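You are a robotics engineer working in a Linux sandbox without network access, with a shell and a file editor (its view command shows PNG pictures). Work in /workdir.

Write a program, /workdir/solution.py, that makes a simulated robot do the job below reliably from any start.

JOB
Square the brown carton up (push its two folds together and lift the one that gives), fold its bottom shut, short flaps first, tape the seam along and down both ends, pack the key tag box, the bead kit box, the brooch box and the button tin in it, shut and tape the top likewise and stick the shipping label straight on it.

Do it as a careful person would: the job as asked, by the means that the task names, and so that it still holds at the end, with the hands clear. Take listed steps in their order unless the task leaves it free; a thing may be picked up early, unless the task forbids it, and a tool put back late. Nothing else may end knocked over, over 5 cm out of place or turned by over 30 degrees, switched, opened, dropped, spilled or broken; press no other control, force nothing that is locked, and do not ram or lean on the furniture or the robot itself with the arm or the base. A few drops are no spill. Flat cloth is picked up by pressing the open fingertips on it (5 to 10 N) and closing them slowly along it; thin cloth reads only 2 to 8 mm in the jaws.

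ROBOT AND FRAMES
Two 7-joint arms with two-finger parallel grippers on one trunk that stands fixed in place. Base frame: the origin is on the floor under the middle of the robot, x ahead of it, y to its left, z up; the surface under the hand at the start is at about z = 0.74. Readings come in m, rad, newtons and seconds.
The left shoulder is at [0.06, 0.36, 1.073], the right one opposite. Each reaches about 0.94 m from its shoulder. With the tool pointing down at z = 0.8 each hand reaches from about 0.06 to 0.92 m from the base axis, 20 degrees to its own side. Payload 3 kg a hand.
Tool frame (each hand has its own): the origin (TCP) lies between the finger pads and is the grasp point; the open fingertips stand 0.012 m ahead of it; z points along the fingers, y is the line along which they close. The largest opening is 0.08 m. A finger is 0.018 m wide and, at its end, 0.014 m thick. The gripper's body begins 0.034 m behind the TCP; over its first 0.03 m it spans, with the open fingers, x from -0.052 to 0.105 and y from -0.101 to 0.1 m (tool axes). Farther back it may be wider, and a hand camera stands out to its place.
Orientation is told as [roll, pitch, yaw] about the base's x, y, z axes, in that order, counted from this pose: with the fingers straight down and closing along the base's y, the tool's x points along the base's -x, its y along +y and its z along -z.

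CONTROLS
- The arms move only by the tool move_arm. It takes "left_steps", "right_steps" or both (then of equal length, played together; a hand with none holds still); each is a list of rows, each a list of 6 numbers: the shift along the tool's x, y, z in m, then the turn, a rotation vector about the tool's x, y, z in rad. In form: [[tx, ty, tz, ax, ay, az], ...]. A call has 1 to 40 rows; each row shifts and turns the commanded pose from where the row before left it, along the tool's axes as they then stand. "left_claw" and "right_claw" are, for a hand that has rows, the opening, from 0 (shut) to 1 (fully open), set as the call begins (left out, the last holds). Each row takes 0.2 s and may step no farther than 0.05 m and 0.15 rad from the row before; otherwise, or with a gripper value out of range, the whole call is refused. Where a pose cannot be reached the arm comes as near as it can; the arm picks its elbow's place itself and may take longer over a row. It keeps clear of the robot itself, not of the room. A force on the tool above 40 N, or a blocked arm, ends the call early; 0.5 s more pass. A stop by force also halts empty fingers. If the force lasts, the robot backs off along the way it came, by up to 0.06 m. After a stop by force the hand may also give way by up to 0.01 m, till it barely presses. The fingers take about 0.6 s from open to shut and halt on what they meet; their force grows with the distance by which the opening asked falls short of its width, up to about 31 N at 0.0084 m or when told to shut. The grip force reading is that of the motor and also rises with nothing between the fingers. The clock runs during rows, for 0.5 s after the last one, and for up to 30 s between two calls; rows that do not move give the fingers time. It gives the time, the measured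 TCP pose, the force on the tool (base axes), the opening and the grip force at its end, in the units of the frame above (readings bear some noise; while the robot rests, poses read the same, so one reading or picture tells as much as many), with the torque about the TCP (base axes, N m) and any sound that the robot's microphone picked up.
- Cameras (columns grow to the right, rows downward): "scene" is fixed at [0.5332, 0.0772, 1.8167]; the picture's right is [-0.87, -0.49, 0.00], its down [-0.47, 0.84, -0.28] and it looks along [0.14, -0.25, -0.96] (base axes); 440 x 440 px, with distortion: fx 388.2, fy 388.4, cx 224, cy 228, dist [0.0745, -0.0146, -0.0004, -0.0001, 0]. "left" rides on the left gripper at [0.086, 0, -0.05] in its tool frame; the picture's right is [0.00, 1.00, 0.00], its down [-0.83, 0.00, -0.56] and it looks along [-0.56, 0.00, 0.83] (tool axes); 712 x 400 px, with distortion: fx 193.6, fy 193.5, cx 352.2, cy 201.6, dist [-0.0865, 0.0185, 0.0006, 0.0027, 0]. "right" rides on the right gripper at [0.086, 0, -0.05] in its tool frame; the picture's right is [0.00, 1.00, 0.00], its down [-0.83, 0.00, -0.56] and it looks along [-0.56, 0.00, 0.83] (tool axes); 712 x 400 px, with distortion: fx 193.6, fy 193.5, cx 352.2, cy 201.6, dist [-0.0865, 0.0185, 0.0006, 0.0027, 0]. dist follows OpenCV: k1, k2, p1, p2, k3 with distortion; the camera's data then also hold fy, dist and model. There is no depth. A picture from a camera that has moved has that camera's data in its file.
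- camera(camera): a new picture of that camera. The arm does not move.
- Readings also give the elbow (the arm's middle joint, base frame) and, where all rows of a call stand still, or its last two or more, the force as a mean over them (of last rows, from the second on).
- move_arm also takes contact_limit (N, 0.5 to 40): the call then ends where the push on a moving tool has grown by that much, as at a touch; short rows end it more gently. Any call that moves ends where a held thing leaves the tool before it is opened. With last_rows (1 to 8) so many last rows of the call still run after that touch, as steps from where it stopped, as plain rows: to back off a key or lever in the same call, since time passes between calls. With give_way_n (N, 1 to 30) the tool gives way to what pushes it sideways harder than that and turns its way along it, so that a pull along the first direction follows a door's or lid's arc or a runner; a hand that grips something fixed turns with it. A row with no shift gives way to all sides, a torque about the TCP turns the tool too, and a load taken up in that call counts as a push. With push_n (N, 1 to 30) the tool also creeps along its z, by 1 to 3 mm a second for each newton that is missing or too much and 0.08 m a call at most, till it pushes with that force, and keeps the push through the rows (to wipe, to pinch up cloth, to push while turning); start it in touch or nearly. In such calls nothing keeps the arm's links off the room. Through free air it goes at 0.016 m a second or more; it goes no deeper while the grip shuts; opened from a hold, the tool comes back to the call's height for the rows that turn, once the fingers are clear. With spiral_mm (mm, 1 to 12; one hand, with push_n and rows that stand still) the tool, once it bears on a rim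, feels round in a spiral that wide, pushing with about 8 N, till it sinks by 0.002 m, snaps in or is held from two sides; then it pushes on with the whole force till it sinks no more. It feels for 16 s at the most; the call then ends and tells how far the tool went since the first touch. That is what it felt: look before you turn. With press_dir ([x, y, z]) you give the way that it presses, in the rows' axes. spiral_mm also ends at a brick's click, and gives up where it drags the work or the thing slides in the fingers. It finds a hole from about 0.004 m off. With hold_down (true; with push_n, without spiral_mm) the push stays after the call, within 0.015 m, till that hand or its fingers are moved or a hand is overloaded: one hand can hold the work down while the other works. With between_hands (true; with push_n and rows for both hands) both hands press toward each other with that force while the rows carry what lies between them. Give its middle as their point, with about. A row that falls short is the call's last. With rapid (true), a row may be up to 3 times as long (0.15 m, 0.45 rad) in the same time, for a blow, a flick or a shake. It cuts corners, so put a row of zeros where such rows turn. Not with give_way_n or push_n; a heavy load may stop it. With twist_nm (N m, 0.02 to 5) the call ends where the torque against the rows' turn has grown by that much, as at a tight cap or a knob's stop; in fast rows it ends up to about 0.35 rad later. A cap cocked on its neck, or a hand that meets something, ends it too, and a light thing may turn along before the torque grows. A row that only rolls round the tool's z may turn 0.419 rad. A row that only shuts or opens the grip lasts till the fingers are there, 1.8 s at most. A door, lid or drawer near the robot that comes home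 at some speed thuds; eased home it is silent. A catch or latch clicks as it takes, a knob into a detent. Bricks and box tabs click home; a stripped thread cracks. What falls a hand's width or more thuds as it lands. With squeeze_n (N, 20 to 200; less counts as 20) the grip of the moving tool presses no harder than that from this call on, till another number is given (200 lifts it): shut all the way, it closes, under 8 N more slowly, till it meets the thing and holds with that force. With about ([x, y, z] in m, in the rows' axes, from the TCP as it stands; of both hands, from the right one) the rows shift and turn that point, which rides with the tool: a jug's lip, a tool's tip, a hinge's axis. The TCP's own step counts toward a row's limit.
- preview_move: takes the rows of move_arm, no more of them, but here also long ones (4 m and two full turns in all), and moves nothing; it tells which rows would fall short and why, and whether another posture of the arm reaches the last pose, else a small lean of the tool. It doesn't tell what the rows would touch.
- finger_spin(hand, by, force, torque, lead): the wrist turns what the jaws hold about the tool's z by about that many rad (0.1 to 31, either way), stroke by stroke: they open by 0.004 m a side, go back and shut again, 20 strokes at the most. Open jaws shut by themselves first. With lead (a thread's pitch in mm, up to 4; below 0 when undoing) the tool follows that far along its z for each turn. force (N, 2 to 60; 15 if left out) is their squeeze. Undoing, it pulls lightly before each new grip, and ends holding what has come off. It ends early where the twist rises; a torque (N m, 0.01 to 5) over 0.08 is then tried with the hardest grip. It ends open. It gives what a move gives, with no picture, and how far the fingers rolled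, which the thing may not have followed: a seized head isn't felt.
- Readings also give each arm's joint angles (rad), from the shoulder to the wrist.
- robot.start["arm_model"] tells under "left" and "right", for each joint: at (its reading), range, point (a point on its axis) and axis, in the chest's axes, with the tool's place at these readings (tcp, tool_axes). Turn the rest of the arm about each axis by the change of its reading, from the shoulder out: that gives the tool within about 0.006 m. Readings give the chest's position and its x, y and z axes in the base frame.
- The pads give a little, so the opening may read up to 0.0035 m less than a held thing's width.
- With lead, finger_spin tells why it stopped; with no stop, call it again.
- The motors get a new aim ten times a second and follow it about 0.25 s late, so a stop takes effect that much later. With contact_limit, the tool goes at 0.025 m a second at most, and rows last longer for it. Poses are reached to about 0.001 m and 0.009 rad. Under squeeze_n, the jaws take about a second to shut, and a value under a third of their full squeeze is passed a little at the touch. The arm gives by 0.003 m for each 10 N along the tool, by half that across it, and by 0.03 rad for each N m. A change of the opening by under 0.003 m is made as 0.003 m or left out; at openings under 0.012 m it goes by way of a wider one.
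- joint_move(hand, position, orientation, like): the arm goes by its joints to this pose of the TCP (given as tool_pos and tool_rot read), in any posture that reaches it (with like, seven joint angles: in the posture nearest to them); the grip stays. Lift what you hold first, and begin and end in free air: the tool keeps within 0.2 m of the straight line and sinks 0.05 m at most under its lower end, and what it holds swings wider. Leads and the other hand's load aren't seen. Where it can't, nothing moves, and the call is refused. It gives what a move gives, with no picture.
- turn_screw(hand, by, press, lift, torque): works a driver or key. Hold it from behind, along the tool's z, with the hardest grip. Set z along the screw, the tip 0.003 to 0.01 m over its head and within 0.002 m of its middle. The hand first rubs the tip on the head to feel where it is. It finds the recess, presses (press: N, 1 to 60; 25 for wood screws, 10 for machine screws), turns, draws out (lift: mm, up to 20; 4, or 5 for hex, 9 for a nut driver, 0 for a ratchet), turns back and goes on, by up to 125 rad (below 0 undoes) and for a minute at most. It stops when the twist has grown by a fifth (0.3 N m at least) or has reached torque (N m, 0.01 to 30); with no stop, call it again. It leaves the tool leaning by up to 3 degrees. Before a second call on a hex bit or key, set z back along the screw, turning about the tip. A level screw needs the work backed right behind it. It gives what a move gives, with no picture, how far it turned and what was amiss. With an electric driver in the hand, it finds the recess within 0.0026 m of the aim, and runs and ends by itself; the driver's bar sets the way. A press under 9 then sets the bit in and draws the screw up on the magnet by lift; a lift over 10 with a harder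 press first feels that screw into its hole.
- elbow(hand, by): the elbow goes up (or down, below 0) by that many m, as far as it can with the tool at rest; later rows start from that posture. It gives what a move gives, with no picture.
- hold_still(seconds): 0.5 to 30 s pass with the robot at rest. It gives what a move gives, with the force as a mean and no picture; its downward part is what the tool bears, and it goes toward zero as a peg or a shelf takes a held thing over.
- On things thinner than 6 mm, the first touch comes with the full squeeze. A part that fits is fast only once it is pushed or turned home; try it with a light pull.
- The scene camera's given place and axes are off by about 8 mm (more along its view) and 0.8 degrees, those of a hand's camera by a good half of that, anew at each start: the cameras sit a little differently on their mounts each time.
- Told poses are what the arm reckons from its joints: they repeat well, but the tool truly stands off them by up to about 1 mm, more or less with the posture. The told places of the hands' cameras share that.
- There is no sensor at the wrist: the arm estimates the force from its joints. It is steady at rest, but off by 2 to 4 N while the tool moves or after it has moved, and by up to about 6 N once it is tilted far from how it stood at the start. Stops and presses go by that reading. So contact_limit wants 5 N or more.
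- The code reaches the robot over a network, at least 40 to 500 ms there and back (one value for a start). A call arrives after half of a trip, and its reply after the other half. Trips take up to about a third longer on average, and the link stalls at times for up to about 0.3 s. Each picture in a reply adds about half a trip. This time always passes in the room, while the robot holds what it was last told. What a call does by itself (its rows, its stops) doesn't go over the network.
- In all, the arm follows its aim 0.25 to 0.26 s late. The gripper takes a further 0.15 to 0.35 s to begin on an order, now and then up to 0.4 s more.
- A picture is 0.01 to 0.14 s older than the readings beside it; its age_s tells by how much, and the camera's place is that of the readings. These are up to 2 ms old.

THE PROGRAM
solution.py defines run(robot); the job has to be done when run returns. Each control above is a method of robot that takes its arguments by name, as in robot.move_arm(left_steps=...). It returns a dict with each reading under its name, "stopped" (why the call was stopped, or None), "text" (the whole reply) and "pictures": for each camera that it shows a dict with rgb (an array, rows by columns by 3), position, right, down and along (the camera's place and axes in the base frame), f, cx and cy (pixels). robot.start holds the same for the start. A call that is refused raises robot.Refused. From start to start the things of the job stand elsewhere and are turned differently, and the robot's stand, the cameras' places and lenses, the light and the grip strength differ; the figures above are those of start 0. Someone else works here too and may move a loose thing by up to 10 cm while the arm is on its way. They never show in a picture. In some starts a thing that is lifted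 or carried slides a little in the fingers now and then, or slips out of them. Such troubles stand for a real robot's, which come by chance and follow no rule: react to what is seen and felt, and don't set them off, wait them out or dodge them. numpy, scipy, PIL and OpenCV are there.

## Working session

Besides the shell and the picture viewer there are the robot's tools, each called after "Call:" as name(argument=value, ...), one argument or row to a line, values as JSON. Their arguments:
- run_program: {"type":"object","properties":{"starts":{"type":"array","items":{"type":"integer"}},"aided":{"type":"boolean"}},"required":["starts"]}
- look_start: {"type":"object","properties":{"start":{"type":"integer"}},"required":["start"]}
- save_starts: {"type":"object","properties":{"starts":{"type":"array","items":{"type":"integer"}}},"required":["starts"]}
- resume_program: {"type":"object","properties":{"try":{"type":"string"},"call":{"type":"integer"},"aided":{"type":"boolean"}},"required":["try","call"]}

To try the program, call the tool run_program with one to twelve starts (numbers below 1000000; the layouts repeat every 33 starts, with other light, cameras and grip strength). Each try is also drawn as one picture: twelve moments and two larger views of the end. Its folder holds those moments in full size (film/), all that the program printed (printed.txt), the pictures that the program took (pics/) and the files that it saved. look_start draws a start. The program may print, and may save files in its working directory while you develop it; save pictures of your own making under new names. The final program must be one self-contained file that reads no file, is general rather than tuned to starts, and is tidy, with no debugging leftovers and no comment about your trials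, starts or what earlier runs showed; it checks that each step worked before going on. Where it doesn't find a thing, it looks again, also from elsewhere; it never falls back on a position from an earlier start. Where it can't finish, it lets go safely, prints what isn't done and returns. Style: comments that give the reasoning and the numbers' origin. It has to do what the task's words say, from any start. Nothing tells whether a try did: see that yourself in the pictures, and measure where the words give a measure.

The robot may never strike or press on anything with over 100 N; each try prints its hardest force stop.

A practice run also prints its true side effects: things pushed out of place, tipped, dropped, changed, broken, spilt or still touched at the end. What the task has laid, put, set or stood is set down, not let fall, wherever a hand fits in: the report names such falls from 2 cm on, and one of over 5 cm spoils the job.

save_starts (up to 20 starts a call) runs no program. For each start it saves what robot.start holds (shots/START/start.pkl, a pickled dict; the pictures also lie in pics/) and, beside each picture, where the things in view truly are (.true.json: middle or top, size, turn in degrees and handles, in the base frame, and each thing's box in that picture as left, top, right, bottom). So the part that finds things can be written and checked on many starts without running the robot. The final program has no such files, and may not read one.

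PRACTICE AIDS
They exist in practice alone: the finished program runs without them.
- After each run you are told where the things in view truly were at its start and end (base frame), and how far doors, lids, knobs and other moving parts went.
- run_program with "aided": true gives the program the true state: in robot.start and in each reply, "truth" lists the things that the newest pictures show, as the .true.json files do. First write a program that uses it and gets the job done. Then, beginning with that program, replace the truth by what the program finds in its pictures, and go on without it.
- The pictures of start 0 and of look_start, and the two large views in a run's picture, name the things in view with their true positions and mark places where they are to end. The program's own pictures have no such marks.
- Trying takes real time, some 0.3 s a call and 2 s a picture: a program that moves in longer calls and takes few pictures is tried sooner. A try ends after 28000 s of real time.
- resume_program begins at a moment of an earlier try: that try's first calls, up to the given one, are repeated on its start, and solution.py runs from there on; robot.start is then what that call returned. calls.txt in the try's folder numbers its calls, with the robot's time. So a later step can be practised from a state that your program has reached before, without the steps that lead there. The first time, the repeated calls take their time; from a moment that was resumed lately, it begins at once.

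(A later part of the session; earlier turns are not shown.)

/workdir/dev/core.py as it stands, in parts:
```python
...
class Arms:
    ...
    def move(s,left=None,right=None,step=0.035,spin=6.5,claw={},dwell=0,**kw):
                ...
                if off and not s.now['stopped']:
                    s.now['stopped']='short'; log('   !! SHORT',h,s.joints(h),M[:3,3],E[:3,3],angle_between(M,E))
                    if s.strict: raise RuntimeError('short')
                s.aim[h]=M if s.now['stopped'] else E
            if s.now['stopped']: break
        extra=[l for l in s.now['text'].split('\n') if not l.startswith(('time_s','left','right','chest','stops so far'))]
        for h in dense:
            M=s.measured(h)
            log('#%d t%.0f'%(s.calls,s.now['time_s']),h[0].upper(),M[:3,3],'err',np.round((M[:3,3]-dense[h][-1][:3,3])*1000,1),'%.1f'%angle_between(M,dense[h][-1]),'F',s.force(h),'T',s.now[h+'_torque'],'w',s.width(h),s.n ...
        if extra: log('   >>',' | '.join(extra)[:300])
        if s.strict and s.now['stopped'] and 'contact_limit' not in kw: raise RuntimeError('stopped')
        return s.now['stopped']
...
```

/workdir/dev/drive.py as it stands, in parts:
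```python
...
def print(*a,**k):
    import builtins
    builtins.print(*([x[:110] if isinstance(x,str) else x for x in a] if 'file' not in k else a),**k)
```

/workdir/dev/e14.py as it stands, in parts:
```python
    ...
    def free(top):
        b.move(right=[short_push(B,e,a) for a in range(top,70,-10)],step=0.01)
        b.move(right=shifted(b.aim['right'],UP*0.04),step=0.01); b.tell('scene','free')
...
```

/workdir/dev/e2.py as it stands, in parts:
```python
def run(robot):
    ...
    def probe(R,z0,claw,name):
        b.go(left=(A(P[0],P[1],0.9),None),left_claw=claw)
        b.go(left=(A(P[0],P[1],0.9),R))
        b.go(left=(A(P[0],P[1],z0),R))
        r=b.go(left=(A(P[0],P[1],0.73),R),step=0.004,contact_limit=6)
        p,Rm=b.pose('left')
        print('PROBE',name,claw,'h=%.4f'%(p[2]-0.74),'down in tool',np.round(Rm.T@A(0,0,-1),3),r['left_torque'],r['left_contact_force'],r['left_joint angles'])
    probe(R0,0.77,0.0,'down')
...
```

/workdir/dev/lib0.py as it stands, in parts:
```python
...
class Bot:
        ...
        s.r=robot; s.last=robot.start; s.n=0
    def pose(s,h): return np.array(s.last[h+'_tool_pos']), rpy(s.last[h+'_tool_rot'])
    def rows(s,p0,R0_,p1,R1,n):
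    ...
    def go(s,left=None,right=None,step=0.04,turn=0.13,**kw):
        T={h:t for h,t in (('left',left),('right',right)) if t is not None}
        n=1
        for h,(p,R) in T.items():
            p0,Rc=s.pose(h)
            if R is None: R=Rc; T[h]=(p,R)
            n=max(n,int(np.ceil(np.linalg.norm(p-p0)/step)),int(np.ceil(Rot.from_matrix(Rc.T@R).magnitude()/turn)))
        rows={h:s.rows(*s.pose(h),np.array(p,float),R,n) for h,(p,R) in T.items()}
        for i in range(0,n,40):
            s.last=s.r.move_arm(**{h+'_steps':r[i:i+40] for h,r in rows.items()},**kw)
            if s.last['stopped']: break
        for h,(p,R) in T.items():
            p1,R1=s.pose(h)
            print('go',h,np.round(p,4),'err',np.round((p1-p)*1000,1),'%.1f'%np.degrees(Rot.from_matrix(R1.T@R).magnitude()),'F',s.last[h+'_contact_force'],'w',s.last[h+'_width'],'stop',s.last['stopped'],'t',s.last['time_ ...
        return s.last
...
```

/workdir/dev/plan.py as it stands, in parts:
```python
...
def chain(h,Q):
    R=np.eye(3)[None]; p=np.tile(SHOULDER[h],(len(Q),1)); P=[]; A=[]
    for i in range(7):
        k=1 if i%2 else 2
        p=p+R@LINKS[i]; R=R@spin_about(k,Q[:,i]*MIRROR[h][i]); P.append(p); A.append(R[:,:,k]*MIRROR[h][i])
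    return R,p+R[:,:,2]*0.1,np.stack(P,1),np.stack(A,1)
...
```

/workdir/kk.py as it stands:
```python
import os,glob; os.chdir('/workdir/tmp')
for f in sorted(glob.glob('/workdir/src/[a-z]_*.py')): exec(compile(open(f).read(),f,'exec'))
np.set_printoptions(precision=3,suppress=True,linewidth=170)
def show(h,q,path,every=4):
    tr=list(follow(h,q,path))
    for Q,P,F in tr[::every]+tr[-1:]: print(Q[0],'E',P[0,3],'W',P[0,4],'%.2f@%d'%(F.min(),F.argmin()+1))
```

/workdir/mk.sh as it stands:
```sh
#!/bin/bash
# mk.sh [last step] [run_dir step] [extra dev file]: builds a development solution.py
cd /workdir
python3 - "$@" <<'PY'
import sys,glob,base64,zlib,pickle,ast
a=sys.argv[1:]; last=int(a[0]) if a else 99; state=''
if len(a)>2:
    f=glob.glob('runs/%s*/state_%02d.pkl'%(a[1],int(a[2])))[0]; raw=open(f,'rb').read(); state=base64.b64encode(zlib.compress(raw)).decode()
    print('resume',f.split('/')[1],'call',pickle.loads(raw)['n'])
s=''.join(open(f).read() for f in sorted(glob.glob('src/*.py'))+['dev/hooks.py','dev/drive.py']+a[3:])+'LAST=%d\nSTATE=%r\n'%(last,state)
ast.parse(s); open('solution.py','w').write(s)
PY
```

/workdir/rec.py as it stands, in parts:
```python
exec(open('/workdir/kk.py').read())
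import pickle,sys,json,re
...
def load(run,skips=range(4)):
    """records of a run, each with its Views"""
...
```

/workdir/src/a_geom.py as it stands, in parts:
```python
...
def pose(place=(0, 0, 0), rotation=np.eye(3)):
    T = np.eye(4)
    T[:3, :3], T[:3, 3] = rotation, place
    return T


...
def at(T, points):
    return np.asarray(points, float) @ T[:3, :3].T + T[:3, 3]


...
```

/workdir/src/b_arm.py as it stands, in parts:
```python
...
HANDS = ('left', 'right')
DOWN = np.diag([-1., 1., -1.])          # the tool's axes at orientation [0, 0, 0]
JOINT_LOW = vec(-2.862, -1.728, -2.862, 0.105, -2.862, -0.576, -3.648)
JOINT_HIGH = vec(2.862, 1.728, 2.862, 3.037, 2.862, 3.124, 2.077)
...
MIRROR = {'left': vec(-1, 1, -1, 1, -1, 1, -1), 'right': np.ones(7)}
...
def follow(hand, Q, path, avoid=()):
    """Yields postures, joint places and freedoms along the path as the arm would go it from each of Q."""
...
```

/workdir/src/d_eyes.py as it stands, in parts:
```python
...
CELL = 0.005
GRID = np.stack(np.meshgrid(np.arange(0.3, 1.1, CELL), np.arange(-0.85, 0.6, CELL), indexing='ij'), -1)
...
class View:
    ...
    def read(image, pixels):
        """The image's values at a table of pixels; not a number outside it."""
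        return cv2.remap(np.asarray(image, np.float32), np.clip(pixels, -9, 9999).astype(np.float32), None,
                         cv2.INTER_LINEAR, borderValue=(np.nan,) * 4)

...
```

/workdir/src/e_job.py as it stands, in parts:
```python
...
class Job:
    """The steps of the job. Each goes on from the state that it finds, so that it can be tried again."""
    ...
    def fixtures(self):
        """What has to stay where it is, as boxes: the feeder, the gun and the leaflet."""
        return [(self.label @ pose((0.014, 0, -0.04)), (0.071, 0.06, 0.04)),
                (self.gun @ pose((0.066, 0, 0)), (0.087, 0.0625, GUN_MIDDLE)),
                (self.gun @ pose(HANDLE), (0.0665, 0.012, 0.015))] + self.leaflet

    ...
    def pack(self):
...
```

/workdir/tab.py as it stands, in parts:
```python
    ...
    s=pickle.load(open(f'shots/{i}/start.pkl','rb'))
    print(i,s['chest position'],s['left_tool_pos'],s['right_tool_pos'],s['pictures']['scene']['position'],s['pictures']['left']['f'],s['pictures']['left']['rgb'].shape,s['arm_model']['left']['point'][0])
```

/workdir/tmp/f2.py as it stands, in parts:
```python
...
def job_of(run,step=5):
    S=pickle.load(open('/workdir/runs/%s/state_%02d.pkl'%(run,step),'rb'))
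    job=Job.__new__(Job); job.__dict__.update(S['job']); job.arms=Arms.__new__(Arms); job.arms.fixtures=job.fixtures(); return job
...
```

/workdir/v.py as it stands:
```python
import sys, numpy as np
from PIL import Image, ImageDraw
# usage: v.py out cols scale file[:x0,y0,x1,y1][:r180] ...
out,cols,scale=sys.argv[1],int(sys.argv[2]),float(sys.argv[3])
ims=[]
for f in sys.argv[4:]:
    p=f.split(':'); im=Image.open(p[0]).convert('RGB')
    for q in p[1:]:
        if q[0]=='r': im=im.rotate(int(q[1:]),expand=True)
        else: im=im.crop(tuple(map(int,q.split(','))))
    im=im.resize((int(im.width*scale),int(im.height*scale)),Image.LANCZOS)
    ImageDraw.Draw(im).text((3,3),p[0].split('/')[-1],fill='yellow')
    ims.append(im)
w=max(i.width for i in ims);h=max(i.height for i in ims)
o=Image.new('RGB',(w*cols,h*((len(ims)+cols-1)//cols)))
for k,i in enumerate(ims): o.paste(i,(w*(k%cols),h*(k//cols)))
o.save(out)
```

```bash
cd /workdir && grep -E "SEE|FAIL|STEP|thud|>>" runs/115_start28/log.txt | cut -c1-150 | head -70; python3 v.py tmp/a.png 2 1.6 runs/115_start28/pics/000_scene.png $(ls runs/115_start28/pics/*scene.png | sed -n 2p)
```

```text
STEP 0 looking at the table call 0 t0 site [0.62 -0.11]
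  SEE#19 flat at [0.765 -0.319 -83.599] e 1.8 -0.3 0.4 s0.87
  SEE#19 good bead kit box at [0.637 0.11 -98.602] e -0.7 0.7 -0.6 s0.80
  SEE#19 good brooch box at [0.73 0.143 -34.127] e -0.3 1.7 0.9 s0.83
  SEE#19 good key tag box at [0.609 -0.012 -41.66] e 0.3 0.1 0.3 s0.81
  SEE#19 good button tin at [0.732 -0.053 -0.313] e -0.0 0.4 -0.0 s0.99
  SEE#19 gun at [0.813 -0.617 30.715] s0.68
  SEE#19 label at [0.854 0.087 -28.978] e -1.3 2.2 0.0 s0.75
STEP 1 making room call 19 t32 site [0.62 -0.11]
  SEE#24 good button tin at [0.731 -0.052 1.543] e -1.4 0.9 -0.0 s1.00
#30 t60  L [0.725 0.26 0.762] F[-0.2 -0.3 0.3] w0.0500 >> stopped in row 5 (left hand): the force on the tool changed by as much as was asked; the com
  SEE#35 good brooch box at [0.729 0.143 -34.619] e -1.2 1.5 0.4 s1.00
#41 t79  L [0.631 0.26 0.766] F[-0.3 0.4 1.3] w0.0589 >> stopped in row 5 (left hand): the force on the tool changed by as much as was asked; the comm
  SEE#46 good key tag box at [0.608 -0.011 -41.512] e -1.2 1.4 0.5 s1.00
#52 t98  L [0.725 0.16 0.762] F[0.1 -0.9 1.7] w0.0443 >> stopped in row 5 (left hand): the force on the tool changed by as much as was asked; the comm
  SEE#57 good key tag box at [0.725 0.161 0.537] e -1.3 1.0 0.5 s0.97
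#63 t114  L [0.724 0.16 0.761] F[-1 -1.5 1.1] w0.0443 >> stopped in row 5 (left hand): the force on the tool changed by as much as was asked; the comm
  SEE#68 good key tag box at [0.724 0.16 0.502] e -1.1 1.3 0.5 s0.98
#74 t131  L [0.724 0.16 0.762] F[-0.2 -0.5 0.4] w0.0443 >> stopped in row 5 (left hand): the force on the tool changed by as much as was asked; the co
  SEE#79 good key tag box at [0.724 0.16 0.44] e -0.8 1.1 0.4 s0.98
#85 t148  L [0.724 0.16 0.761] F[0.1 -0.5 1.3] w0.0443 >> stopped in row 5 (left hand): the force on the tool changed by as much as was asked; the com
  SEE#90 good key tag box at [0.724 0.161 0.449] e -0.9 1.5 0.4 s0.96
#96 t165  L [0.724 0.16 0.761] F[0.2 -1.5 0.4] w0.0443 >> stopped in row 5 (left hand): the force on the tool changed by as much as was asked; the com
  SEE#101 good key tag box at [0.725 0.161 0.622] e -0.3 0.8 0.6 s0.99
#107 t183  L [0.724 0.16 0.762] F[0.6 0.5 0.8] w0.0443 >> stopped in row 5 (left hand): the force on the tool changed by as much as was asked; the com
  SEE#112 good key tag box at [0.724 0.16 0.248] e -0.5 1.2 0.2 s0.99
#118 t200  L [0.724 0.16 0.762] F[-0.3 -1.1 0.9] w0.0443 >> stopped in row 5 (left hand): the force on the tool changed by as much as was asked; the c
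  SEE#123 good key tag box at [0.724 0.16 0.654] e -1.0 1.5 0.7 s0.99
#129 t217  L [0.724 0.16 0.762] F[-0.2 -1.2 1.5] w0.0443 >> stopped in row 5 (left hand): the force on the tool changed by as much as was asked; the c
FAILED making room Trouble('the flat carton does not come to its place') make_room:1228 < watched:1964
  SEE#137 good key tag box at [0.724 0.161 0.332] e -1.4 0.5 0.3 s1.00
#143 t238  L [0.724 0.16 0.762] F[-0.2 0.3 0.9] w0.0443 >> stopped in row 5 (left hand): the force on the tool changed by as much as was asked; the co
  SEE#148 good key tag box at [0.725 0.16 0.966] e -0.5 0.9 1.0 s0.99
#154 t255  L [0.724 0.16 0.762] F[-0.4 -0.5 1.5] w0.0443 >> stopped in row 5 (left hand): the force on the tool changed by as much as was asked; the c
  SEE#159 good key tag box at [0.723 0.16 0.197] e -1.6 1.3 0.2 s0.98
#165 t272  L [0.725 0.16 0.762] F[-1 -1.1 0.7] w0.0443 >> stopped in row 5 (left hand): the force on the tool changed by as much as was asked; the com
  SEE#170 good key tag box at [0.725 0.161 0.77] e -0.3 1.7 0.8 s0.96
#176 t289  L [0.724 0.16 0.762] F[0.2 0.2 2.6] w0.0443 >> stopped in row 5 (left hand): the force on the tool changed by as much as was asked; the com
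  SEE#181 good key tag box at [0.724 0.16 0.457] e -0.9 1.3 0.5 s0.98
#185 t303  L [0.724 0.16 0.822] F[-0.1 -0.3 -1] w0.0373 >> stopped in row 4 (left hand): the held thing left the tool; the commanded pose is now the m
FAILED making room Slipped('what was held has left the hand') arrive:305 < move:290 < pick:1311 < put_aside:1332 < make_room:1223
  SEE#191 good key tag box at [0.724 0.164 6.061] e -0.2 0.8 1.1 s0.95
#197 t321  L [0.724 0.16 0.762] F[0.1 0.1 0.5] w0.0440 >> stopped in row 5 (left hand): the force on the tool changed by as much as was asked; the com
  SEE#202 good key tag box at [0.723 0.161 0.681] e -0.7 1.0 0.7 s0.99
#206 t335  L [0.724 0.16 0.822] F[0.4 -1.1 0.6] w0.0302 >> stopped in row 4 (left hand): the held thing left the tool; the commanded pose is now the m
FAILED making room Slipped('what was held has left the hand') arrive:305 < move:290 < pick:1311 < put_aside:1332 < make_room:1223
  SEE#212 good key tag box at [0.722 0.16 -0.022] e -0.5 0.9 1.0 s0.99
#218 t353  L [0.724 0.159 0.762] F[0.5 1.3 1.6] w0.0443 >> stopped in row 5 (left hand): the force on the tool changed by as much as was asked; the co
  SEE#223 good key tag box at [0.724 0.159 0.308] e -0.8 1.4 0.3 s0.99
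  SEE#234 good key tag box at [0.725 0.16 0.548] e -0.4 1.4 0.5 s0.97
#240 t387  L [0.724 0.16 0.761] F[-0.9 -1.7 2] w0.0443 >> stopped in row 5 (left hand): the force on the tool changed by as much as was asked; the com
  SEE#245 good key tag box at [0.724 0.161 0.397] e -0.6 0.6 0.4 s0.94
#251 t404  L [0.725 0.159 0.762] F[0.5 -1.2 2.9] w0.0443 >> stopped in row 5 (left hand): the force on the tool changed by as much as was asked; the c
  SEE#256 good key tag box at [0.724 0.16 0.579] e -1.0 0.6 0.6 s0.98
#262 t421  L [0.724 0.159 0.762] F[0 -1.1 0.7] w0.0443 >> stopped in row 5 (left hand): the force on the tool changed by as much as was asked; the com
  SEE#267 good key tag box at [0.724 0.159 0.054] e -0.7 0.5 0.1 s0.98
#273 t439  L [0.724 0.161 0.762] F[0.1 -0.4 1.4] w0.0443 >> stopped in row 5 (left hand): the force on the tool changed by as much as was asked; the c
  SEE#278 good key tag box at [0.724 0.161 0.721] e -0.7 1.3 0.7 s0.96
#284 t456  L [0.724 0.159 0.762] F[-1.2 -0.6 1.5] w0.0443 >> stopped in row 5 (left hand): the force on the tool changed by as much as was asked; the 
  SEE#289 good key tag box at [0.724 0.159 0.461] e -0.7 1.1 0.5 s0.96
#295 t473  L [0.724 0.16 0.761] F[-0.2 -0.5 1.4] w0.0443 >> stopped in row 5 (left hand): the force on the tool changed by as much as was asked; the c
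  SEE#300 good key tag box at [0.724 0.161 0.397] e -1.4 0.7 0.4 s0.98
#306 t490  L [0.725 0.159 0.762] F[1.2 -0.4 0.4] w0.0443 >> stopped in row 5 (left hand): the force on the tool changed by as much as was asked; the c
  SEE#311 good key tag box at [0.725 0.16 0.282] e -0.2 0.9 0.3 s0.99
#317 t507  L [0.725 0.16 0.762] F[0.6 -1 2.2] w0.0443 >> stopped in row 5 (left hand): the force on the tool changed by as much as was asked; the comm
FAILED making room Trouble('the flat carton does not come to its place') make_room:1228 < watched:1964
  SEE#325 good key tag box at [0.724 0.161 0.886] e -0.6 1.1 0.9 s0.98
  SEE#336 good key tag box at [0.724 0.16 0.652] e -0.8 0.9 0.7 s1.00
#342 t546  L [0.724 0.16 0.761] F[1.4 -0.8 1] w0.0443 >> stopped in row 5 (left hand): the force on the tool changed by as much as was asked; the comm
  SEE#347 good key tag box at [0.724 0.16 0.481] e -0.9 1.0 0.5 s0.99
```

View /workdir/tmp/a.png

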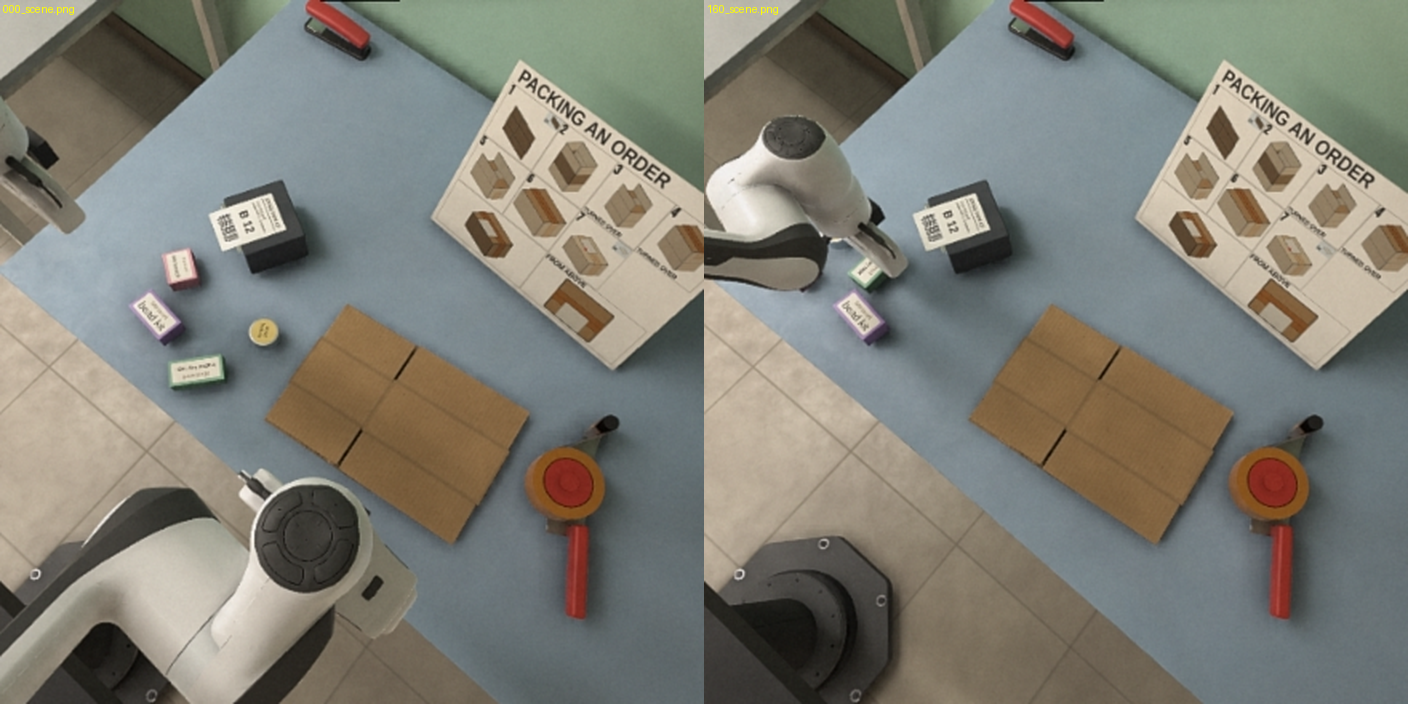

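```bash
cd /workdir && tail -42 runs/115_start28/log.txt | cut -c1-150; grep -c "left the tool" runs/115_start28/log.txt; grep "heard" runs/115_start28/log.txt | cut -c1-50,150-300; grep -v "^truly\|^Trouble" runs/115_start28/printed.txt | head
```

```text
#513 t811  L [0.724 0.16 0.762] F[0.9 0.3 0.3] w0.0443 
#514 t812  L [0.724 0.16 0.821] F[-0.2 -1.1 -0.7] w0.0443 
#515 t814  L [0.725 0.159 0.774] F[1.3 -2 0] w0.0443 
#516 t816  L [0.724 0.159 0.762] F[-0.4 -1.1 3.8] w0.0443 >> stopped in row 5 (left hand): the force on the tool changed by as much as was asked; the 
#517 t817  L [0.724 0.159 0.762] F[0.6 -1.2 1.8] w0.0583 
#518 t818  L [0.724 0.159 0.822] F[0 -1.1 0.4] w0.0583 
#519 t821  L [0.673 0.175 1.1] F[0 -1.4 0.5] w0.0583 
#520 t823  L [0.724 0.16 0.838] F[0.7 -0.6 1.3] w0.0799 
  SEE#521 good key tag box at [0.724 0.159 0.386] e -0.7 1.4 0.4 s0.98
#522 t825  L [0.724 0.159 0.791] F[-1 0.4 1.1] w0.0610 
#523 t826  L [0.724 0.159 0.762] F[1.1 -1.3 0.8] w0.0610 
#524 t828  L [0.724 0.159 0.762] F[1.2 -1.4 0.5] w0.0443 
#525 t829  L [0.724 0.16 0.822] F[-0.4 -1.8 -1.4] w0.0443 
#526 t831  L [0.724 0.16 0.773] F[0.7 -0.9 0.1] w0.0443 
#527 t833  L [0.724 0.159 0.762] F[-0.3 0.3 2] w0.0443 >> stopped in row 5 (left hand): the force on the tool changed by as much as was asked; the com
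#528 t834  L [0.724 0.159 0.761] F[-0.1 0.2 1.7] w0.0583 
#529 t835  L [0.724 0.159 0.821] F[0.3 -1.6 -0.3] w0.0583 
#530 t838  L [0.673 0.176 1.1] F[-0.6 -1 1.2] w0.0583 
#531 t840  L [0.724 0.159 0.838] F[-0.4 0.4 0.8] w0.0799 
  SEE#532 good key tag box at [0.724 0.16 0.826] e -1.2 0.9 0.8 s0.98
#533 t842  L [0.723 0.16 0.792] F[1 -0.9 1.7] w0.0613 
#534 t844  L [0.724 0.16 0.762] F[1 -0.7 1.4] w0.0613 
#535 t845  L [0.724 0.16 0.761] F[1.3 -0.7 1] w0.0443 
#536 t847  L [0.724 0.16 0.821] F[0.8 -0.1 0.1] w0.0443 
#537 t848  L [0.724 0.16 0.773] F[-0.5 -0.2 0.1] w0.0443 
#538 t850  L [0.724 0.16 0.762] F[-0.3 0 0.8] w0.0443 >> stopped in row 5 (left hand): the force on the tool changed by as much as was asked; the comm
#539 t851  L [0.724 0.16 0.762] F[-0.2 0.1 0.6] w0.0583 
#540 t852  L [0.723 0.16 0.821] F[2.2 -0.4 0.1] w0.0583 
#541 t855  L [0.673 0.174 1.1] F[-0.1 -0.9 1.3] w0.0583 
#542 t858  L [0.725 0.159 0.837] F[-0.5 -1.6 1.2] w0.0799 
  SEE#543 good key tag box at [0.724 0.16 0.394] e -1.4 0.4 0.4 s1.00
#544 t859  L [0.724 0.16 0.792] F[1.1 -0.4 1.3] w0.0610 
#545 t861  L [0.724 0.16 0.762] F[-0.3 -0.7 0.8] w0.0610 
#546 t862  L [0.724 0.16 0.761] F[-0.1 -0.6 0.7] w0.0443 
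#547 t864  L [0.723 0.16 0.822] F[0.6 -1.4 -0.9] w0.0443 
#548 t865  L [0.724 0.159 0.774] F[1.1 -0.4 0] w0.0443 
#549 t867  L [0.725 0.16 0.761] F[0.1 -0.3 0.8] w0.0443 >> stopped in row 5 (left hand): the force on the tool changed by as much as was asked; the co
#550 t868  L [0.725 0.16 0.761] F[0.1 -0.3 0.6] w0.0583 
#551 t870  L [0.724 0.16 0.82] F[0.1 -0.7 -0.7] w0.0583 
FAILED making room Trouble('the flat carton does not come to its place') make_room:1228 < watched:1964
  TRUTH#552  fbf=0 ftf=0 lbf=0 ltf=0 lw=2 carton [0.755, -0.244, 0.742] yaw -84.0 tilt 0
GAVE UP
4
GAVE UP making room Trouble('the flat carton does not come to its place')
```

```bash
cd /workdir/tmp && cat > g1.py <<'E'
exec(open('/workdir/tmp/f2.py').read().split("if __name__")[0])
from PIL import Image
ims=[]
for s in (28,2,24,1,3,18):
    job=job_of('115_start%d'%s,1)
    t=job.table; print(s,job.front,[ (round(x,2),round(GRID[int((x-0.3)/CELL)][t[int((x-0.3)/CELL)]][:,1].max(),2)) for x in (0.55,0.6,0.7,0.8)])
E
python3 g1.py
```

```text
28 0.515 [(0.55, np.float64(0.4)), (0.6, np.float64(0.4)), (0.7, np.float64(0.4)), (0.8, np.float64(0.4))]
2 0.515 [(0.55, np.float64(0.5)), (0.6, np.float64(0.5)), (0.7, np.float64(0.5)), (0.8, np.float64(0.5))]
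24 0.46499999999999997 [(0.55, np.float64(0.5)), (0.6, np.float64(0.5)), (0.7, np.float64(0.5)), (0.8, np.float64(0.5))]
1 0.46499999999999997 [(0.55, np.float64(0.55)), (0.6, np.float64(0.55)), (0.7, np.float64(0.55)), (0.8, np.float64(0.55))]
3 0.42 [(0.55, np.float64(0.54)), (0.6, np.float64(0.54)), (0.7, np.float64(0.54)), (0.8, np.float64(0.54))]
18 0.42 [(0.55, np.float64(0.55)), (0.6, np.float64(0.55)), (0.7, np.float64(0.55)), (0.8, np.float64(0.55))]
```

```bash
cd /workdir && grep -B9 -A3 "FAILED packing Hind" runs/115_start1/log.txt | cut -c1-200; echo;  grep -B12 -A1 "FAILED packing Hind" runs/115_start2/log.txt | cut -c1-330; echo; grep -m1 -B12 -A1 "FAILED packing Hind" runs/115_start24/log.txt | cut -c1-200; echo; grep -A22 "STEP 7" runs/115_start3/log.txt | cut -c1-200
```

```text
  CHECK#432 in_box butt 10
#433 t1083  L [0.664 0.287 1.1] F[-1.2 -1.2 -1.1] w0.0796 
#434 t1086  L [0.815 0.274 0.843] F[-1.4 -1 -1.9] w0.0796 
  SEE#435 good button tin at [0.818 0.274 1.569] e 0.0 -2.5 0.0 s1.00
#436 t1088  L [0.817 0.274 0.798] F[-1.7 -0.2 -1.1] w0.0676 
#437 t1090  L [0.817 0.274 0.769] F[-1.5 0 -1.1] w0.0676 
#438 t1092  L [0.817 0.274 0.769] F[-1.6 0.1 -1.5] w0.0499 
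#439 t1094  L [0.817 0.274 0.828] F[-2.4 0.5 -2.7] w0.0499 
#440 t1096  L [0.815 0.274 0.976] F[-1.1 0 -2.5] w0.0499 
FAILED packing Hindered('the left hand fell short') arrive:309 < move:290 < put_in:1731 < pack:1696 < watched:1964
  TRUTH#441  btf=-0 bw=90 rbf=90 rtf=0 rw=90 carton [0.527, -0.104, 0.792] yaw 93.0 tilt 90
#442 t1106  L [0.815 0.274 0.858] F[-1.5 -0.8 -1.3] w0.0499 
#443 t1113  L [0.815 0.274 0.769] F[-1.1 -0.1 -1.6] w0.0499 >> stopped in row 33 (left hand): the force on the tool changed by as much as was asked; the commanded pose now lies on the row's line, as f

#384 t821  L [0.434 0.319 1.161] F[-0.6 -1.1 0.7] w0.0798 
#385 t822  L [0.435 0.319 1.161] F[-0.4 -0.3 1] w0.0798 
#386 t824  R [0.625 -0.228 1.101] F[-0.2 -0.7 1.8] w0.0794 
#387 t826  R [0.625 -0.228 0.933] F[1.4 0.2 0.8] w0.0695 
#388 t827  R [0.625 -0.228 0.933] F[1.5 0.3 0.6] w0.0695 
#389 t828  R [0.625 -0.228 0.929] F[1.7 0 2] w0.0695 
#390 t830  R [0.625 -0.228 0.926] F[1.2 0.4 5.4] w0.0695 
#391 t831  R [0.625 -0.229 0.926] F[-2.1 0.3 14.1] w0.0695 
#392 t832  R [0.625 -0.228 0.926] F[-2.5 0.1 18.1] w0.0695 
#393 t833  R [0.626 -0.229 0.926] F[-4 0.2 20.3] w0.0695 
#394 t836  L [0.543 -0.052 1.102] F[-0.9 1.3 0.2] w0.0798 
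#395 t837  L [0.543 -0.052 1.082] F[-1.4 0.9 0.2] w0.0517 
FAILED packing Hindered('the left hand fell short') arrive:309 < move:290 < bend_near_flap:1676 < pack:1689 < watched:1964
  TRUTH#396  bbf=90 btf=-0 bw=90 fbf=90 ftf=0 lbf=90 ltf=-0 lw=90 rtf=1 carton [0.544, -0.115, 0.792] yaw 93.0 tilt 90

#341 t746 joint_move L [0.425 0.33 1.16] F[0.1 -1.9 0] w0.0800 q[-2.09 1.17 2.35 2.55 -0.6 1.27 -0.34] 
#342 t747  L [0.425 0.33 1.16] F[0.3 -2.1 0.3] w0.0800 
#343 t749  R [0.618 -0.215 1.1] F[0.4 -0.7 -0.3] w0.0800 
#344 t752  R [0.618 -0.217 0.933] F[1 0.6 -0.4] w0.0701 
#345 t753  R [0.618 -0.217 0.933] F[0.9 0.6 -0.6] w0.0701 
#346 t754  R [0.618 -0.217 0.928] F[-0.2 -0.6 -0.4] w0.0701 
#347 t756  R [0.618 -0.216 0.927] F[-2.5 0.5 5.9] w0.0698 
#348 t757  R [0.618 -0.216 0.927] F[-5.1 0 14.3] w0.0699 
#349 t758  R [0.618 -0.216 0.927] F[-6.1 -0.3 16.8] w0.0699 
#350 t759  R [0.618 -0.216 0.927] F[-6.6 -0.3 19.1] w0.0699 
#351 t760  L [0.424 0.33 1.16] F[1.8 -2 0.4] w0.0800 
  REFUSED joint_move it found no way there; nothing moved
FAILED packing Hindered('the left arm finds no way') swing:327 < prepare:360 < bend_near_flap:1675 < pack:1689 < watched:1964
  TRUTH#353  bbf=90 btf=-0 bw=90 fbf=90 ftf=1 lbf=90 ltf=0 lw=90 rtf=0 carton [0.534, -0.105, 0.792] yaw 94.0 tilt 90

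STEP 7 packing call 361 t770 site [0.57 -0.07]
#362 t772  L [0.465 0.08 1.107] F[-2.5 0.2 -1.4] w0.0799 
#363 t774 joint_move L [0.385 0.36 1.16] F[-3 1.4 -2.4] w0.0799 q[-2.16 1.34 2.39 2.61 -0.62 1.4 -0.34] 
#364 t775  L [0.385 0.36 1.16] F[-3 1.4 -2.3] w0.0799 
#365 t777  R [0.577 -0.187 1.099] F[-0.3 -0.9 -1.6] w0.0799 
#366 t780  R [0.577 -0.187 0.933] F[-0.9 -1.4 -1.7] w0.0700 
#367 t781  R [0.577 -0.187 0.933] F[-1 -1.1 -2] w0.0700 
#368 t782  R [0.578 -0.187 0.928] F[-1.1 -0.8 -2.2] w0.0700 
#369 t783  R [0.578 -0.187 0.926] F[-1.8 -0.2 3.1] w0.0700 
#370 t785  R [0.578 -0.187 0.926] F[-3.7 -0.9 12.4] w0.0700 
#371 t786  R [0.578 -0.187 0.926] F[-4.1 -0.9 17.1] w0.0700 
#372 t787  L [0.385 0.36 1.16] F[-3.8 1.6 -3.1] w0.0799 
#373 t791 joint_move L [0.494 -0.013 1.1] F[-1.7 1.6 -0.6] w0.0799 q[-0.36 0.12 1.11 1.92 -0.12 1.17 0.85] 
#374 t793  L [0.493 -0.014 0.952] F[-2.2 2.8 0.1] w0.0399 
#375 t802  L [0.433 -0.018 0.819] F[-6 2.2 1.9] w0.0399 
#376 t807  L [0.433 -0.017 0.819] F[-5.6 2.4 2.1] w0.0399 
#377 t810  L [0.422 -0.018 0.92] F[-1.2 1.4 -0.2] w0.0399 
#378 t812  L [0.421 -0.018 1.1] F[-2.7 2.8 -3.9] w0.0399 
#379 t816 joint_move L [0.385 0.36 1.16] F[-1 0.5 -2.9] w0.0399 q[-2.16 1.34 2.39 2.61 -0.63 1.4 -0.34] 
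#380 t817  L [0.385 0.36 1.16] F[-1.3 0.6 -2.5] w0.0799 
#381 t819  R [0.577 -0.187 0.969] F[-0.6 0.1 -1.7] w0.0700 
#382 t821  R [0.466 -0.221 1.106] F[-1.2 0.5 -1.4] w0.0700 
#383 t822  L [0.385 0.36 1.16] F[-1.6 1.4 -2.4] w0.0799 
```

```bash
cd /workdir/tmp && cat > mock.py <<'E'
exec(open('/workdir/kk.py').read())
import pickle,time,sys,json,copy
class Refused(Exception): pass
def capsules(hand,q):
    R,p,pl,d=chain(hand,np.array(q)[None]); R,p,pl,d=R[0],p[0],pl[0],d[0]; T=pose(p,R); s=MIRROR[hand][0]
    w=pl[4]; cr=lambda back,aside:w+s*(aside*d[5]-back*d[4])
    fl=at(T,(0,0,-0.207))
    return {'upper':(pl[0],pl[2],0.065),'elbow':(pl[3]-0.06*d[3],pl[3]+0.06*d[3],0.06),'fore':(pl[3],cr(0.24,0),0.06),'crank':(cr(0.2,0.04),cr(0.05,0.08),0.035),
      'j6':(cr(0,-0.02),cr(0,0.08),0.05),'l6':(w,fl,0.05),'l7':(at(T,(0,0,-0.24)),at(T,(0,0,-0.13)),0.05),'body':(at(T,(0,-0.07,-0.067)),at(T,(0,0.07,-0.067)),0.04),
      'cam':(at(T,(-0.03,0,-0.07)),at(T,(0.09,0,-0.075)),0.025),'fing':(at(T,(0,-0.04,0)),at(T,(0,0.04,0)),0.015)}
S_=np.linspace(0,1,9)[:,None]
def gap(ql,qr):
    A,B=capsules('left',ql),capsules('right',qr)
    PA=np.array([a+(b-a)*S_ for a,b,r in A.values()]); PB=np.array([a+(b-a)*S_ for a,b,r in B.values()])
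    D=np.linalg.norm(PA[:,None,:,None]-PB[None,:,None,:],axis=-1).min((2,3))-np.array([c[2] for c in A.values()])[:,None]-np.array([c[2] for c in B.values()])
    i,j=np.unravel_index(D.argmin(),D.shape); return D.min(),list(A)[i],list(B)[j]
class Mock:
    Refused=Refused
    def __init__(s,now,aim=None,verbose=True):
        s.q={h:np.array(now[h+'_joint angles']) for h in HANDS}; s.w={h:now[h+'_width'] for h in HANDS}; s.verbose=verbose; s.n=0; s.notes=[]; s.tag=''
        s.T={h:s.fk(h) for h in HANDS}; s.start=s.reply(); s.force={h:0 for h in HANDS}
        if aim:
            for h in HANDS: s.q[h]=list(follow(h,s.q[h],[s.T[h],aim[h],aim[h]]))[-1][0][0]; s.T[h]=aim[h]
            s.start=s.reply()
    def fk(s,h):
        R,p,_,_=chain(h,s.q[h][None]); return pose(p[0],R[0])
    def reply(s):
        r=dict(stopped=None,text='',time_s=0)
        for h in HANDS:
            T=s.T[h]; r.update({h+'_tool_pos':T[:3,3],h+'_tool_rot':Rotation.from_matrix(T[:3,:3]@DOWN).as_euler('xyz'),h+'_contact_force':[0,0,0],h+'_width':s.w[h],h+'_gripper_force':0,h+'_joint angles':s.q[h]})
        return r
    def move_arm(s,**k):
        s.n+=1; hs=[h for h in HANDS if h+'_steps' in k]; worst=(9,); free={h:(9,0) for h in hs}
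        for i in range(len(k[hs[0]+'_steps'])):
            for h in hs:
                row=np.array(k[h+'_steps'][i]); T=s.T[h]@pose(row[:3],Rotation.from_rotvec(row[3:]).as_matrix())
                for Q,_,f in follow(h,s.q[h],[s.T[h],T]):
                    f=np.delete(f[0],range(7,11)); free[h]=min(free[h],(f.min(),f.argmin()))
                s.q[h]=np.clip(Q[0],JOINT_LOW,JOINT_HIGH); s.T[h]=T
            worst=min(worst,gap(s.q['left'],s.q['right']))
        for h in hs:
            if h+'_claw' in k: s.w[h]=0.08*k[h+'_claw']
        s.note('move',hs,worst,free); return s.reply()
    def note(s,what,hs,worst,free):
        s.notes.append((s.n,s.tag,what,worst,free))
        if s.verbose: print('#%d'%s.n,what,*['%s %s q%s f%.2f(%d)'%(h[0].upper(),np.round(s.T[h][:3,3],3),np.round(s.q[h],2),*free[h]) for h in hs],'gap %.3f %s/%s'%worst)
    def joint_move(s,hand,position,orientation,like):
        s.n+=1; q0=s.q[hand]; s.q[hand]=np.array(like); s.T[hand]=pose(position,Rotation.from_euler('xyz',orientation).as_matrix()@DOWN)
        s.note('joint',[hand],gap(s.q['left'],s.q['right']),{hand:(9,0)}); return s.reply()
    def hold_still(s,seconds): return s.reply()
def resumed(run,step,verbose=True):
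    S=pickle.load(open('/workdir/runs/%s/state_%02d.pkl'%(run,step),'rb'))
    job=Job.__new__(Job); job.__dict__.update(S['job']); job.robot=Mock(S['now'],S['aim'],verbose); job.robot.n=S['n']; job.arms=Arms(job.robot); job.arms.fixtures=job.fixtures()
    job.picture=lambda hand:None; job.see_box=lambda views:job.box; job.feel=lambda *a:0.004; job.views={}
    return job
E
cat > g2.py <<'E'
exec(open('/workdir/tmp/mock.py').read())
for run in sys.argv[1:]:
    job=resumed(run,7); print(run)
    def stop(): raise KeyError
    job.look_into_box=stop
    try: job.pack()
    except KeyError: pass
E
python3 g2.py 115_start2 115_start24 115_start3 115_start1 | cut -c1-150
```

```text
115_start2
#384 move L [0.435 0.32  1.16 ] q[ 0.37 -0.75 -0.32  2.57  0.05  1.07 -0.87] f0.47(3) gap 0.177 body/body
#385 move L [0.435 0.32  1.16 ] q[ 0.37 -0.75 -0.32  2.57  0.05  1.07 -0.87] f0.47(3) gap 0.464 body/j6
#386 move R [ 0.626 -0.228  1.1  ] q[ 0.75  0.08 -0.65  1.94  0.47  1.16 -1.71] f0.56(3) gap 0.463 body/j6
#387 move R [ 0.626 -0.228  0.933] q[ 0.7   0.33 -0.58  2.09  0.75  0.89 -1.98] f0.87(8) gap 0.433 j6/elbow
#388 move L [ 0.544 -0.053  1.1  ] q[ 0.47  0.26  0.27  1.66 -0.07  1.23  0.8 ] f0.47(3) gap -0.001 body/j6
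#389 move L [ 0.544 -0.053  0.952] q[ 0.48  0.4   0.25  1.85 -0.12  0.9   0.83] f0.93(7) gap 0.003 body/j6
#390 move L [ 0.486 -0.055  0.819] q[ 0.55  0.54  0.22  2.04 -0.2   0.58  0.95] f0.95(3) gap 0.053 body/body
#391 move L [ 0.486 -0.055  0.819] q[ 0.55  0.54  0.22  2.04 -0.2   0.58  0.95] f1.00(3) gap 0.095 body/fing
#392 move L [ 0.473 -0.056  0.92 ] q[ 0.52  0.32  0.28  2.07 -0.12  0.76  0.92] f0.95(7) gap 0.073 body/body
#393 move L [0.435 0.32  1.16 ] q[ 0.42 -0.77 -0.35  2.57  0.02  1.07 -0.84] f0.47(3) gap 0.032 body/crank
#394 move L [0.435 0.32  1.16 ] q[ 0.42 -0.77 -0.35  2.57  0.02  1.07 -0.84] f0.47(3) gap 0.435 j6/elbow
#395 move R [ 0.626 -0.228  0.969] q[ 0.72  0.26 -0.61  2.08  0.68  0.94 -1.92] f0.94(8) gap 0.439 j6/elbow
#396 move R [ 0.516 -0.262  1.107] q[ 0.62 -0.44 -0.44  2.47  0.08  0.82 -0.82] f0.56(3) gap 0.460 body/j6
#397 move L [0.516 0.038 1.107] q[ 0.66 -0.15 -0.07  2.25  0.17  0.72 -0.48] f0.47(3) gap 0.177 body/body
#398 move L [0.516 0.038 1.107] q[ 0.66 -0.15 -0.07  2.25  0.17  0.72 -0.48] f0.79(3) R [ 0.516 -0.262  1.107] q[ 0.62 -0.44 -0.44  2.47  0.08  0.82 -
115_start24
#340 move L [0.505 0.05  1.107] q[-1.1   0.83  1.89  2.23 -0.89  1.    0.24] f0.80(3) gap 0.177 body/body
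#341 joint L [0.425 0.33  1.16 ] q[-2.12  1.14  2.36  2.55 -0.57  1.25 -0.36] f9.00(0) gap 0.464 body/j6
#342 move L [0.425 0.33  1.16 ] q[-2.12  1.14  2.36  2.55 -0.57  1.25 -0.36] f0.48(3) gap 0.464 body/j6
#343 move R [ 0.618 -0.216  1.1  ] q[ 0.69  0.06 -0.56  1.96  0.46  1.15 -1.7 ] f0.54(3) gap 0.464 body/j6
#344 move R [ 0.618 -0.216  0.933] q[ 0.65  0.3  -0.5   2.11  0.72  0.87 -1.97] f0.87(8) gap 0.460 body/j6
#345 move L [0.425 0.33  1.16 ] q[-2.12  1.14  2.36  2.55 -0.57  1.25 -0.36] f0.48(3) gap 0.462 body/j6
#346 joint L [ 0.531 -0.043  1.1  ] q[-0.19  0.35  1.02  1.72 -0.32  1.25  0.98] f9.00(0) gap -0.001 body/j6
#347 move L [ 0.531 -0.043  0.952] q[-0.1   0.53  0.9   1.9  -0.5   0.96  1.1 ] f0.91(8) gap 0.003 body/j6
#348 move L [ 0.474 -0.047  0.819] q[ 0.04  0.67  0.73  2.06 -0.71  0.68  1.31] f0.77(6) gap 0.053 body/body
#349 move L [ 0.474 -0.047  0.819] q[ 0.04  0.67  0.73  2.06 -0.71  0.68  1.31] f0.77(6) gap 0.095 body/fing
#350 move L [ 0.461 -0.048  0.92 ] q[-0.11  0.45  0.93  2.11 -0.5   0.82  1.2 ] f0.77(6) gap 0.073 body/body
#351 move L [ 0.461 -0.048  1.1  ] q[-0.34  0.13  1.18  1.92 -0.13  1.17  0.96] f0.80(8) gap 0.034 body/crank
#352 joint L [0.425 0.33  1.16 ] q[-2.12  1.14  2.36  2.55 -0.57  1.25 -0.36] f9.00(0) gap 0.462 body/j6
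#353 move L [0.425 0.33  1.16 ] q[-2.12  1.14  2.36  2.55 -0.57  1.25 -0.36] f0.48(3) gap 0.462 body/j6
#354 move R [ 0.618 -0.216  0.969] q[ 0.67  0.23 -0.53  2.1   0.65  0.92 -1.9 ] f0.93(3) gap 0.460 body/j6
#355 move R [ 0.508 -0.252  1.107] q[ 0.56 -0.44 -0.37  2.49  0.12  0.82 -0.84] f0.55(3) gap 0.461 body/j6
#356 move L [0.505 0.05  1.107] q[-1.46  0.39  2.1   2.29 -0.33  0.74 -0.13] f0.48(3) gap 0.180 body/body
#357 move L [0.505 0.05  1.107] q[-1.46  0.39  2.1   2.29 -0.33  0.74 -0.13] f0.75(3) R [ 0.508 -0.252  1.107] q[ 0.56 -0.44 -0.37  2.49  0.12  0.82 -
115_start3
#362 move L [0.465 0.08  1.107] q[-1.29  0.88  2.03  2.39 -0.87  1.    0.25] f0.65(3) gap 0.177 body/body
#363 joint L [0.385 0.36  1.16 ] q[-2.19  1.32  2.4   2.61 -0.6   1.38 -0.36] f9.00(0) gap 0.466 body/body
#364 move L [0.385 0.36  1.16 ] q[-2.19  1.32  2.4   2.61 -0.6   1.38 -0.36] f0.41(1) gap 0.466 body/body
#365 move R [ 0.577 -0.187  1.1  ] q[-1.19  1.15  1.83  2.06 -0.82  1.3  -0.74] f0.51(3) gap 0.466 body/body
#366 move R [ 0.577 -0.187  0.933] q[-1.16  1.24  1.51  2.2  -1.07  1.03 -0.73] f0.49(1) gap 0.513 body/body
#367 move L [0.385 0.36  1.16 ] q[-2.19  1.32  2.4   2.61 -0.6   1.38 -0.36] f0.41(1) gap 0.544 fing/body
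#368 joint L [ 0.494 -0.014  1.1  ] q[-0.39  0.13  1.15  1.92 -0.13  1.17  0.86] f9.00(0) gap 0.112 body/l7
#369 move L [ 0.494 -0.014  0.952] q[-0.23  0.39  0.98  2.09 -0.42  0.87  1.06] f0.86(8) gap 0.056 body/body
#370 move L [ 0.435 -0.017  0.819] q[-0.01  0.56  0.75  2.24 -0.7   0.59  1.33] f0.74(3) gap 0.053 body/body
#371 move L [ 0.435 -0.017  0.819] q[-0.01  0.56  0.75  2.24 -0.7   0.59  1.33] f0.75(6) gap 0.095 body/fing
#372 move L [ 0.422 -0.018  0.92 ] q[-0.24  0.31  1.04  2.29 -0.4   0.73  1.15] f0.74(3) gap 0.073 body/body
#373 move L [ 0.422 -0.018  1.1  ] q[-0.42 -0.25  1.15  2.1   0.24  1.16  0.68] f0.38(8) gap 0.076 body/body
#374 joint L [0.385 0.36  1.16 ] q[-2.19  1.32  2.4   2.61 -0.6   1.38 -0.36] f9.00(0) gap 0.544 fing/body
#375 move L [0.385 0.36  1.16 ] q[-2.19  1.32  2.4   2.61 -0.6   1.38 -0.36] f0.41(1) gap 0.544 fing/body
#376 move R [ 0.577 -0.187  0.969] q[-1.18  1.22  1.59  2.19 -1.01  1.09 -0.73] f0.49(1) gap 0.535 fing/body
#377 move R [ 0.466 -0.222  1.107] q[-1.67  1.1   2.13  2.53 -0.86  1.12 -0.01] f0.51(1) gap 0.468 body/body
#378 move L [0.385 0.36  1.16 ] q[-2.19  1.32  2.4   2.61 -0.6   1.38 -0.36] f0.41(1) gap 0.468 body/body
#379 joint L [0.465 0.079 1.107] q[-1.28  0.88  2.03  2.38 -0.87  1.    0.25] f9.00(0) gap 0.178 body/body
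#380 move L [0.465 0.079 1.107] q[-1.28  0.88  2.03  2.38 -0.87  1.    0.25] f0.65(3) R [ 0.466 -0.222  1.107] q[-1.67  1.1   2.13  2.53 -0.86  1.12 -
115_start1
#351 move L [0.495 0.05  1.107] q[-1.13  0.82  1.92  2.26 -0.87  0.98  0.24] f0.77(3) gap 0.177 body/body
#352 joint L [0.415 0.33  1.16 ] q[-2.15  1.16  2.39  2.58 -0.56  1.26 -0.36] f9.00(0) gap 0.457 body/j6
#353 move L [0.415 0.33  1.16 ] q[-2.15  1.16  2.39  2.58 -0.56  1.26 -0.36] f0.46(3) gap 0.457 body/j6
#354 move R [ 0.606 -0.218  1.1  ] q[ 0.41  0.01 -0.27  2.01  0.43  1.12 -1.66] f0.52(3) gap 0.457 body/j6
#355 move R [ 0.606 -0.218  0.933] q[ 0.4   0.24 -0.23  2.17  0.63  0.8  -1.9 ] f0.87(3) gap 0.462 body/j6
#356 move L [0.415 0.33  1.16 ] q[-2.15  1.16  2.39  2.58 -0.56  1.26 -0.36] f0.46(3) gap 0.463 body/j6
#357 joint L [ 0.524 -0.044  1.1  ] q[-0.24  0.36  1.09  1.74 -0.33  1.25  0.98] f9.00(0) gap 0.001 body/j6
#358 move L [ 0.524 -0.044  0.952] q[-0.14  0.53  0.94  1.92 -0.53  0.96  1.1 ] f0.91(8) gap 0.004 body/j6
#359 move L [ 0.466 -0.047  0.819] q[ 0.01  0.67  0.76  2.08 -0.74  0.69  1.32] f0.75(6) gap 0.053 body/body
#360 move L [ 0.466 -0.047  0.819] q[ 0.01  0.67  0.76  2.08 -0.74  0.69  1.32] f0.75(6) gap 0.095 body/fing
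#361 move L [ 0.453 -0.047  0.92 ] q[-0.15  0.46  0.99  2.13 -0.53  0.82  1.21] f0.75(6) gap 0.073 body/body
#362 move L [ 0.453 -0.047  1.1  ] q[-0.45  0.12  1.3   1.95 -0.12  1.16  0.94] f0.76(8) gap 0.035 body/j6
#363 joint L [0.415 0.33  1.16 ] q[-2.15  1.16  2.39  2.58 -0.56  1.26 -0.36] f9.00(0) gap 0.463 body/j6
#364 move L [0.415 0.33  1.16 ] q[-2.15  1.16  2.39  2.58 -0.56  1.26 -0.36] f0.46(3) gap 0.463 body/j6
#365 move R [ 0.606 -0.218  0.969] q[ 0.41  0.17 -0.25  2.15  0.57  0.86 -1.84] f0.87(3) gap 0.462 body/j6
#366 move R [ 0.496 -0.252  1.107] q[ 0.31 -0.46 -0.13  2.52  0.25  0.84 -0.92] f0.52(3) gap 0.460 body/j6
#367 move L [0.496 0.048 1.107] q[-1.51  0.39  2.16  2.31 -0.32  0.74 -0.12] f0.46(3) gap 0.177 body/body
#368 move L [0.496 0.048 1.107] q[-1.51  0.39  2.16  2.31 -0.32  0.74 -0.12] f0.70(2) R [ 0.496 -0.252  1.107] q[ 0.31 -0.46 -0.13  2.52  0.25  0.84 -
```

```bash
cd /workdir && ./mk.sh 0
```

```text
(no output)
```

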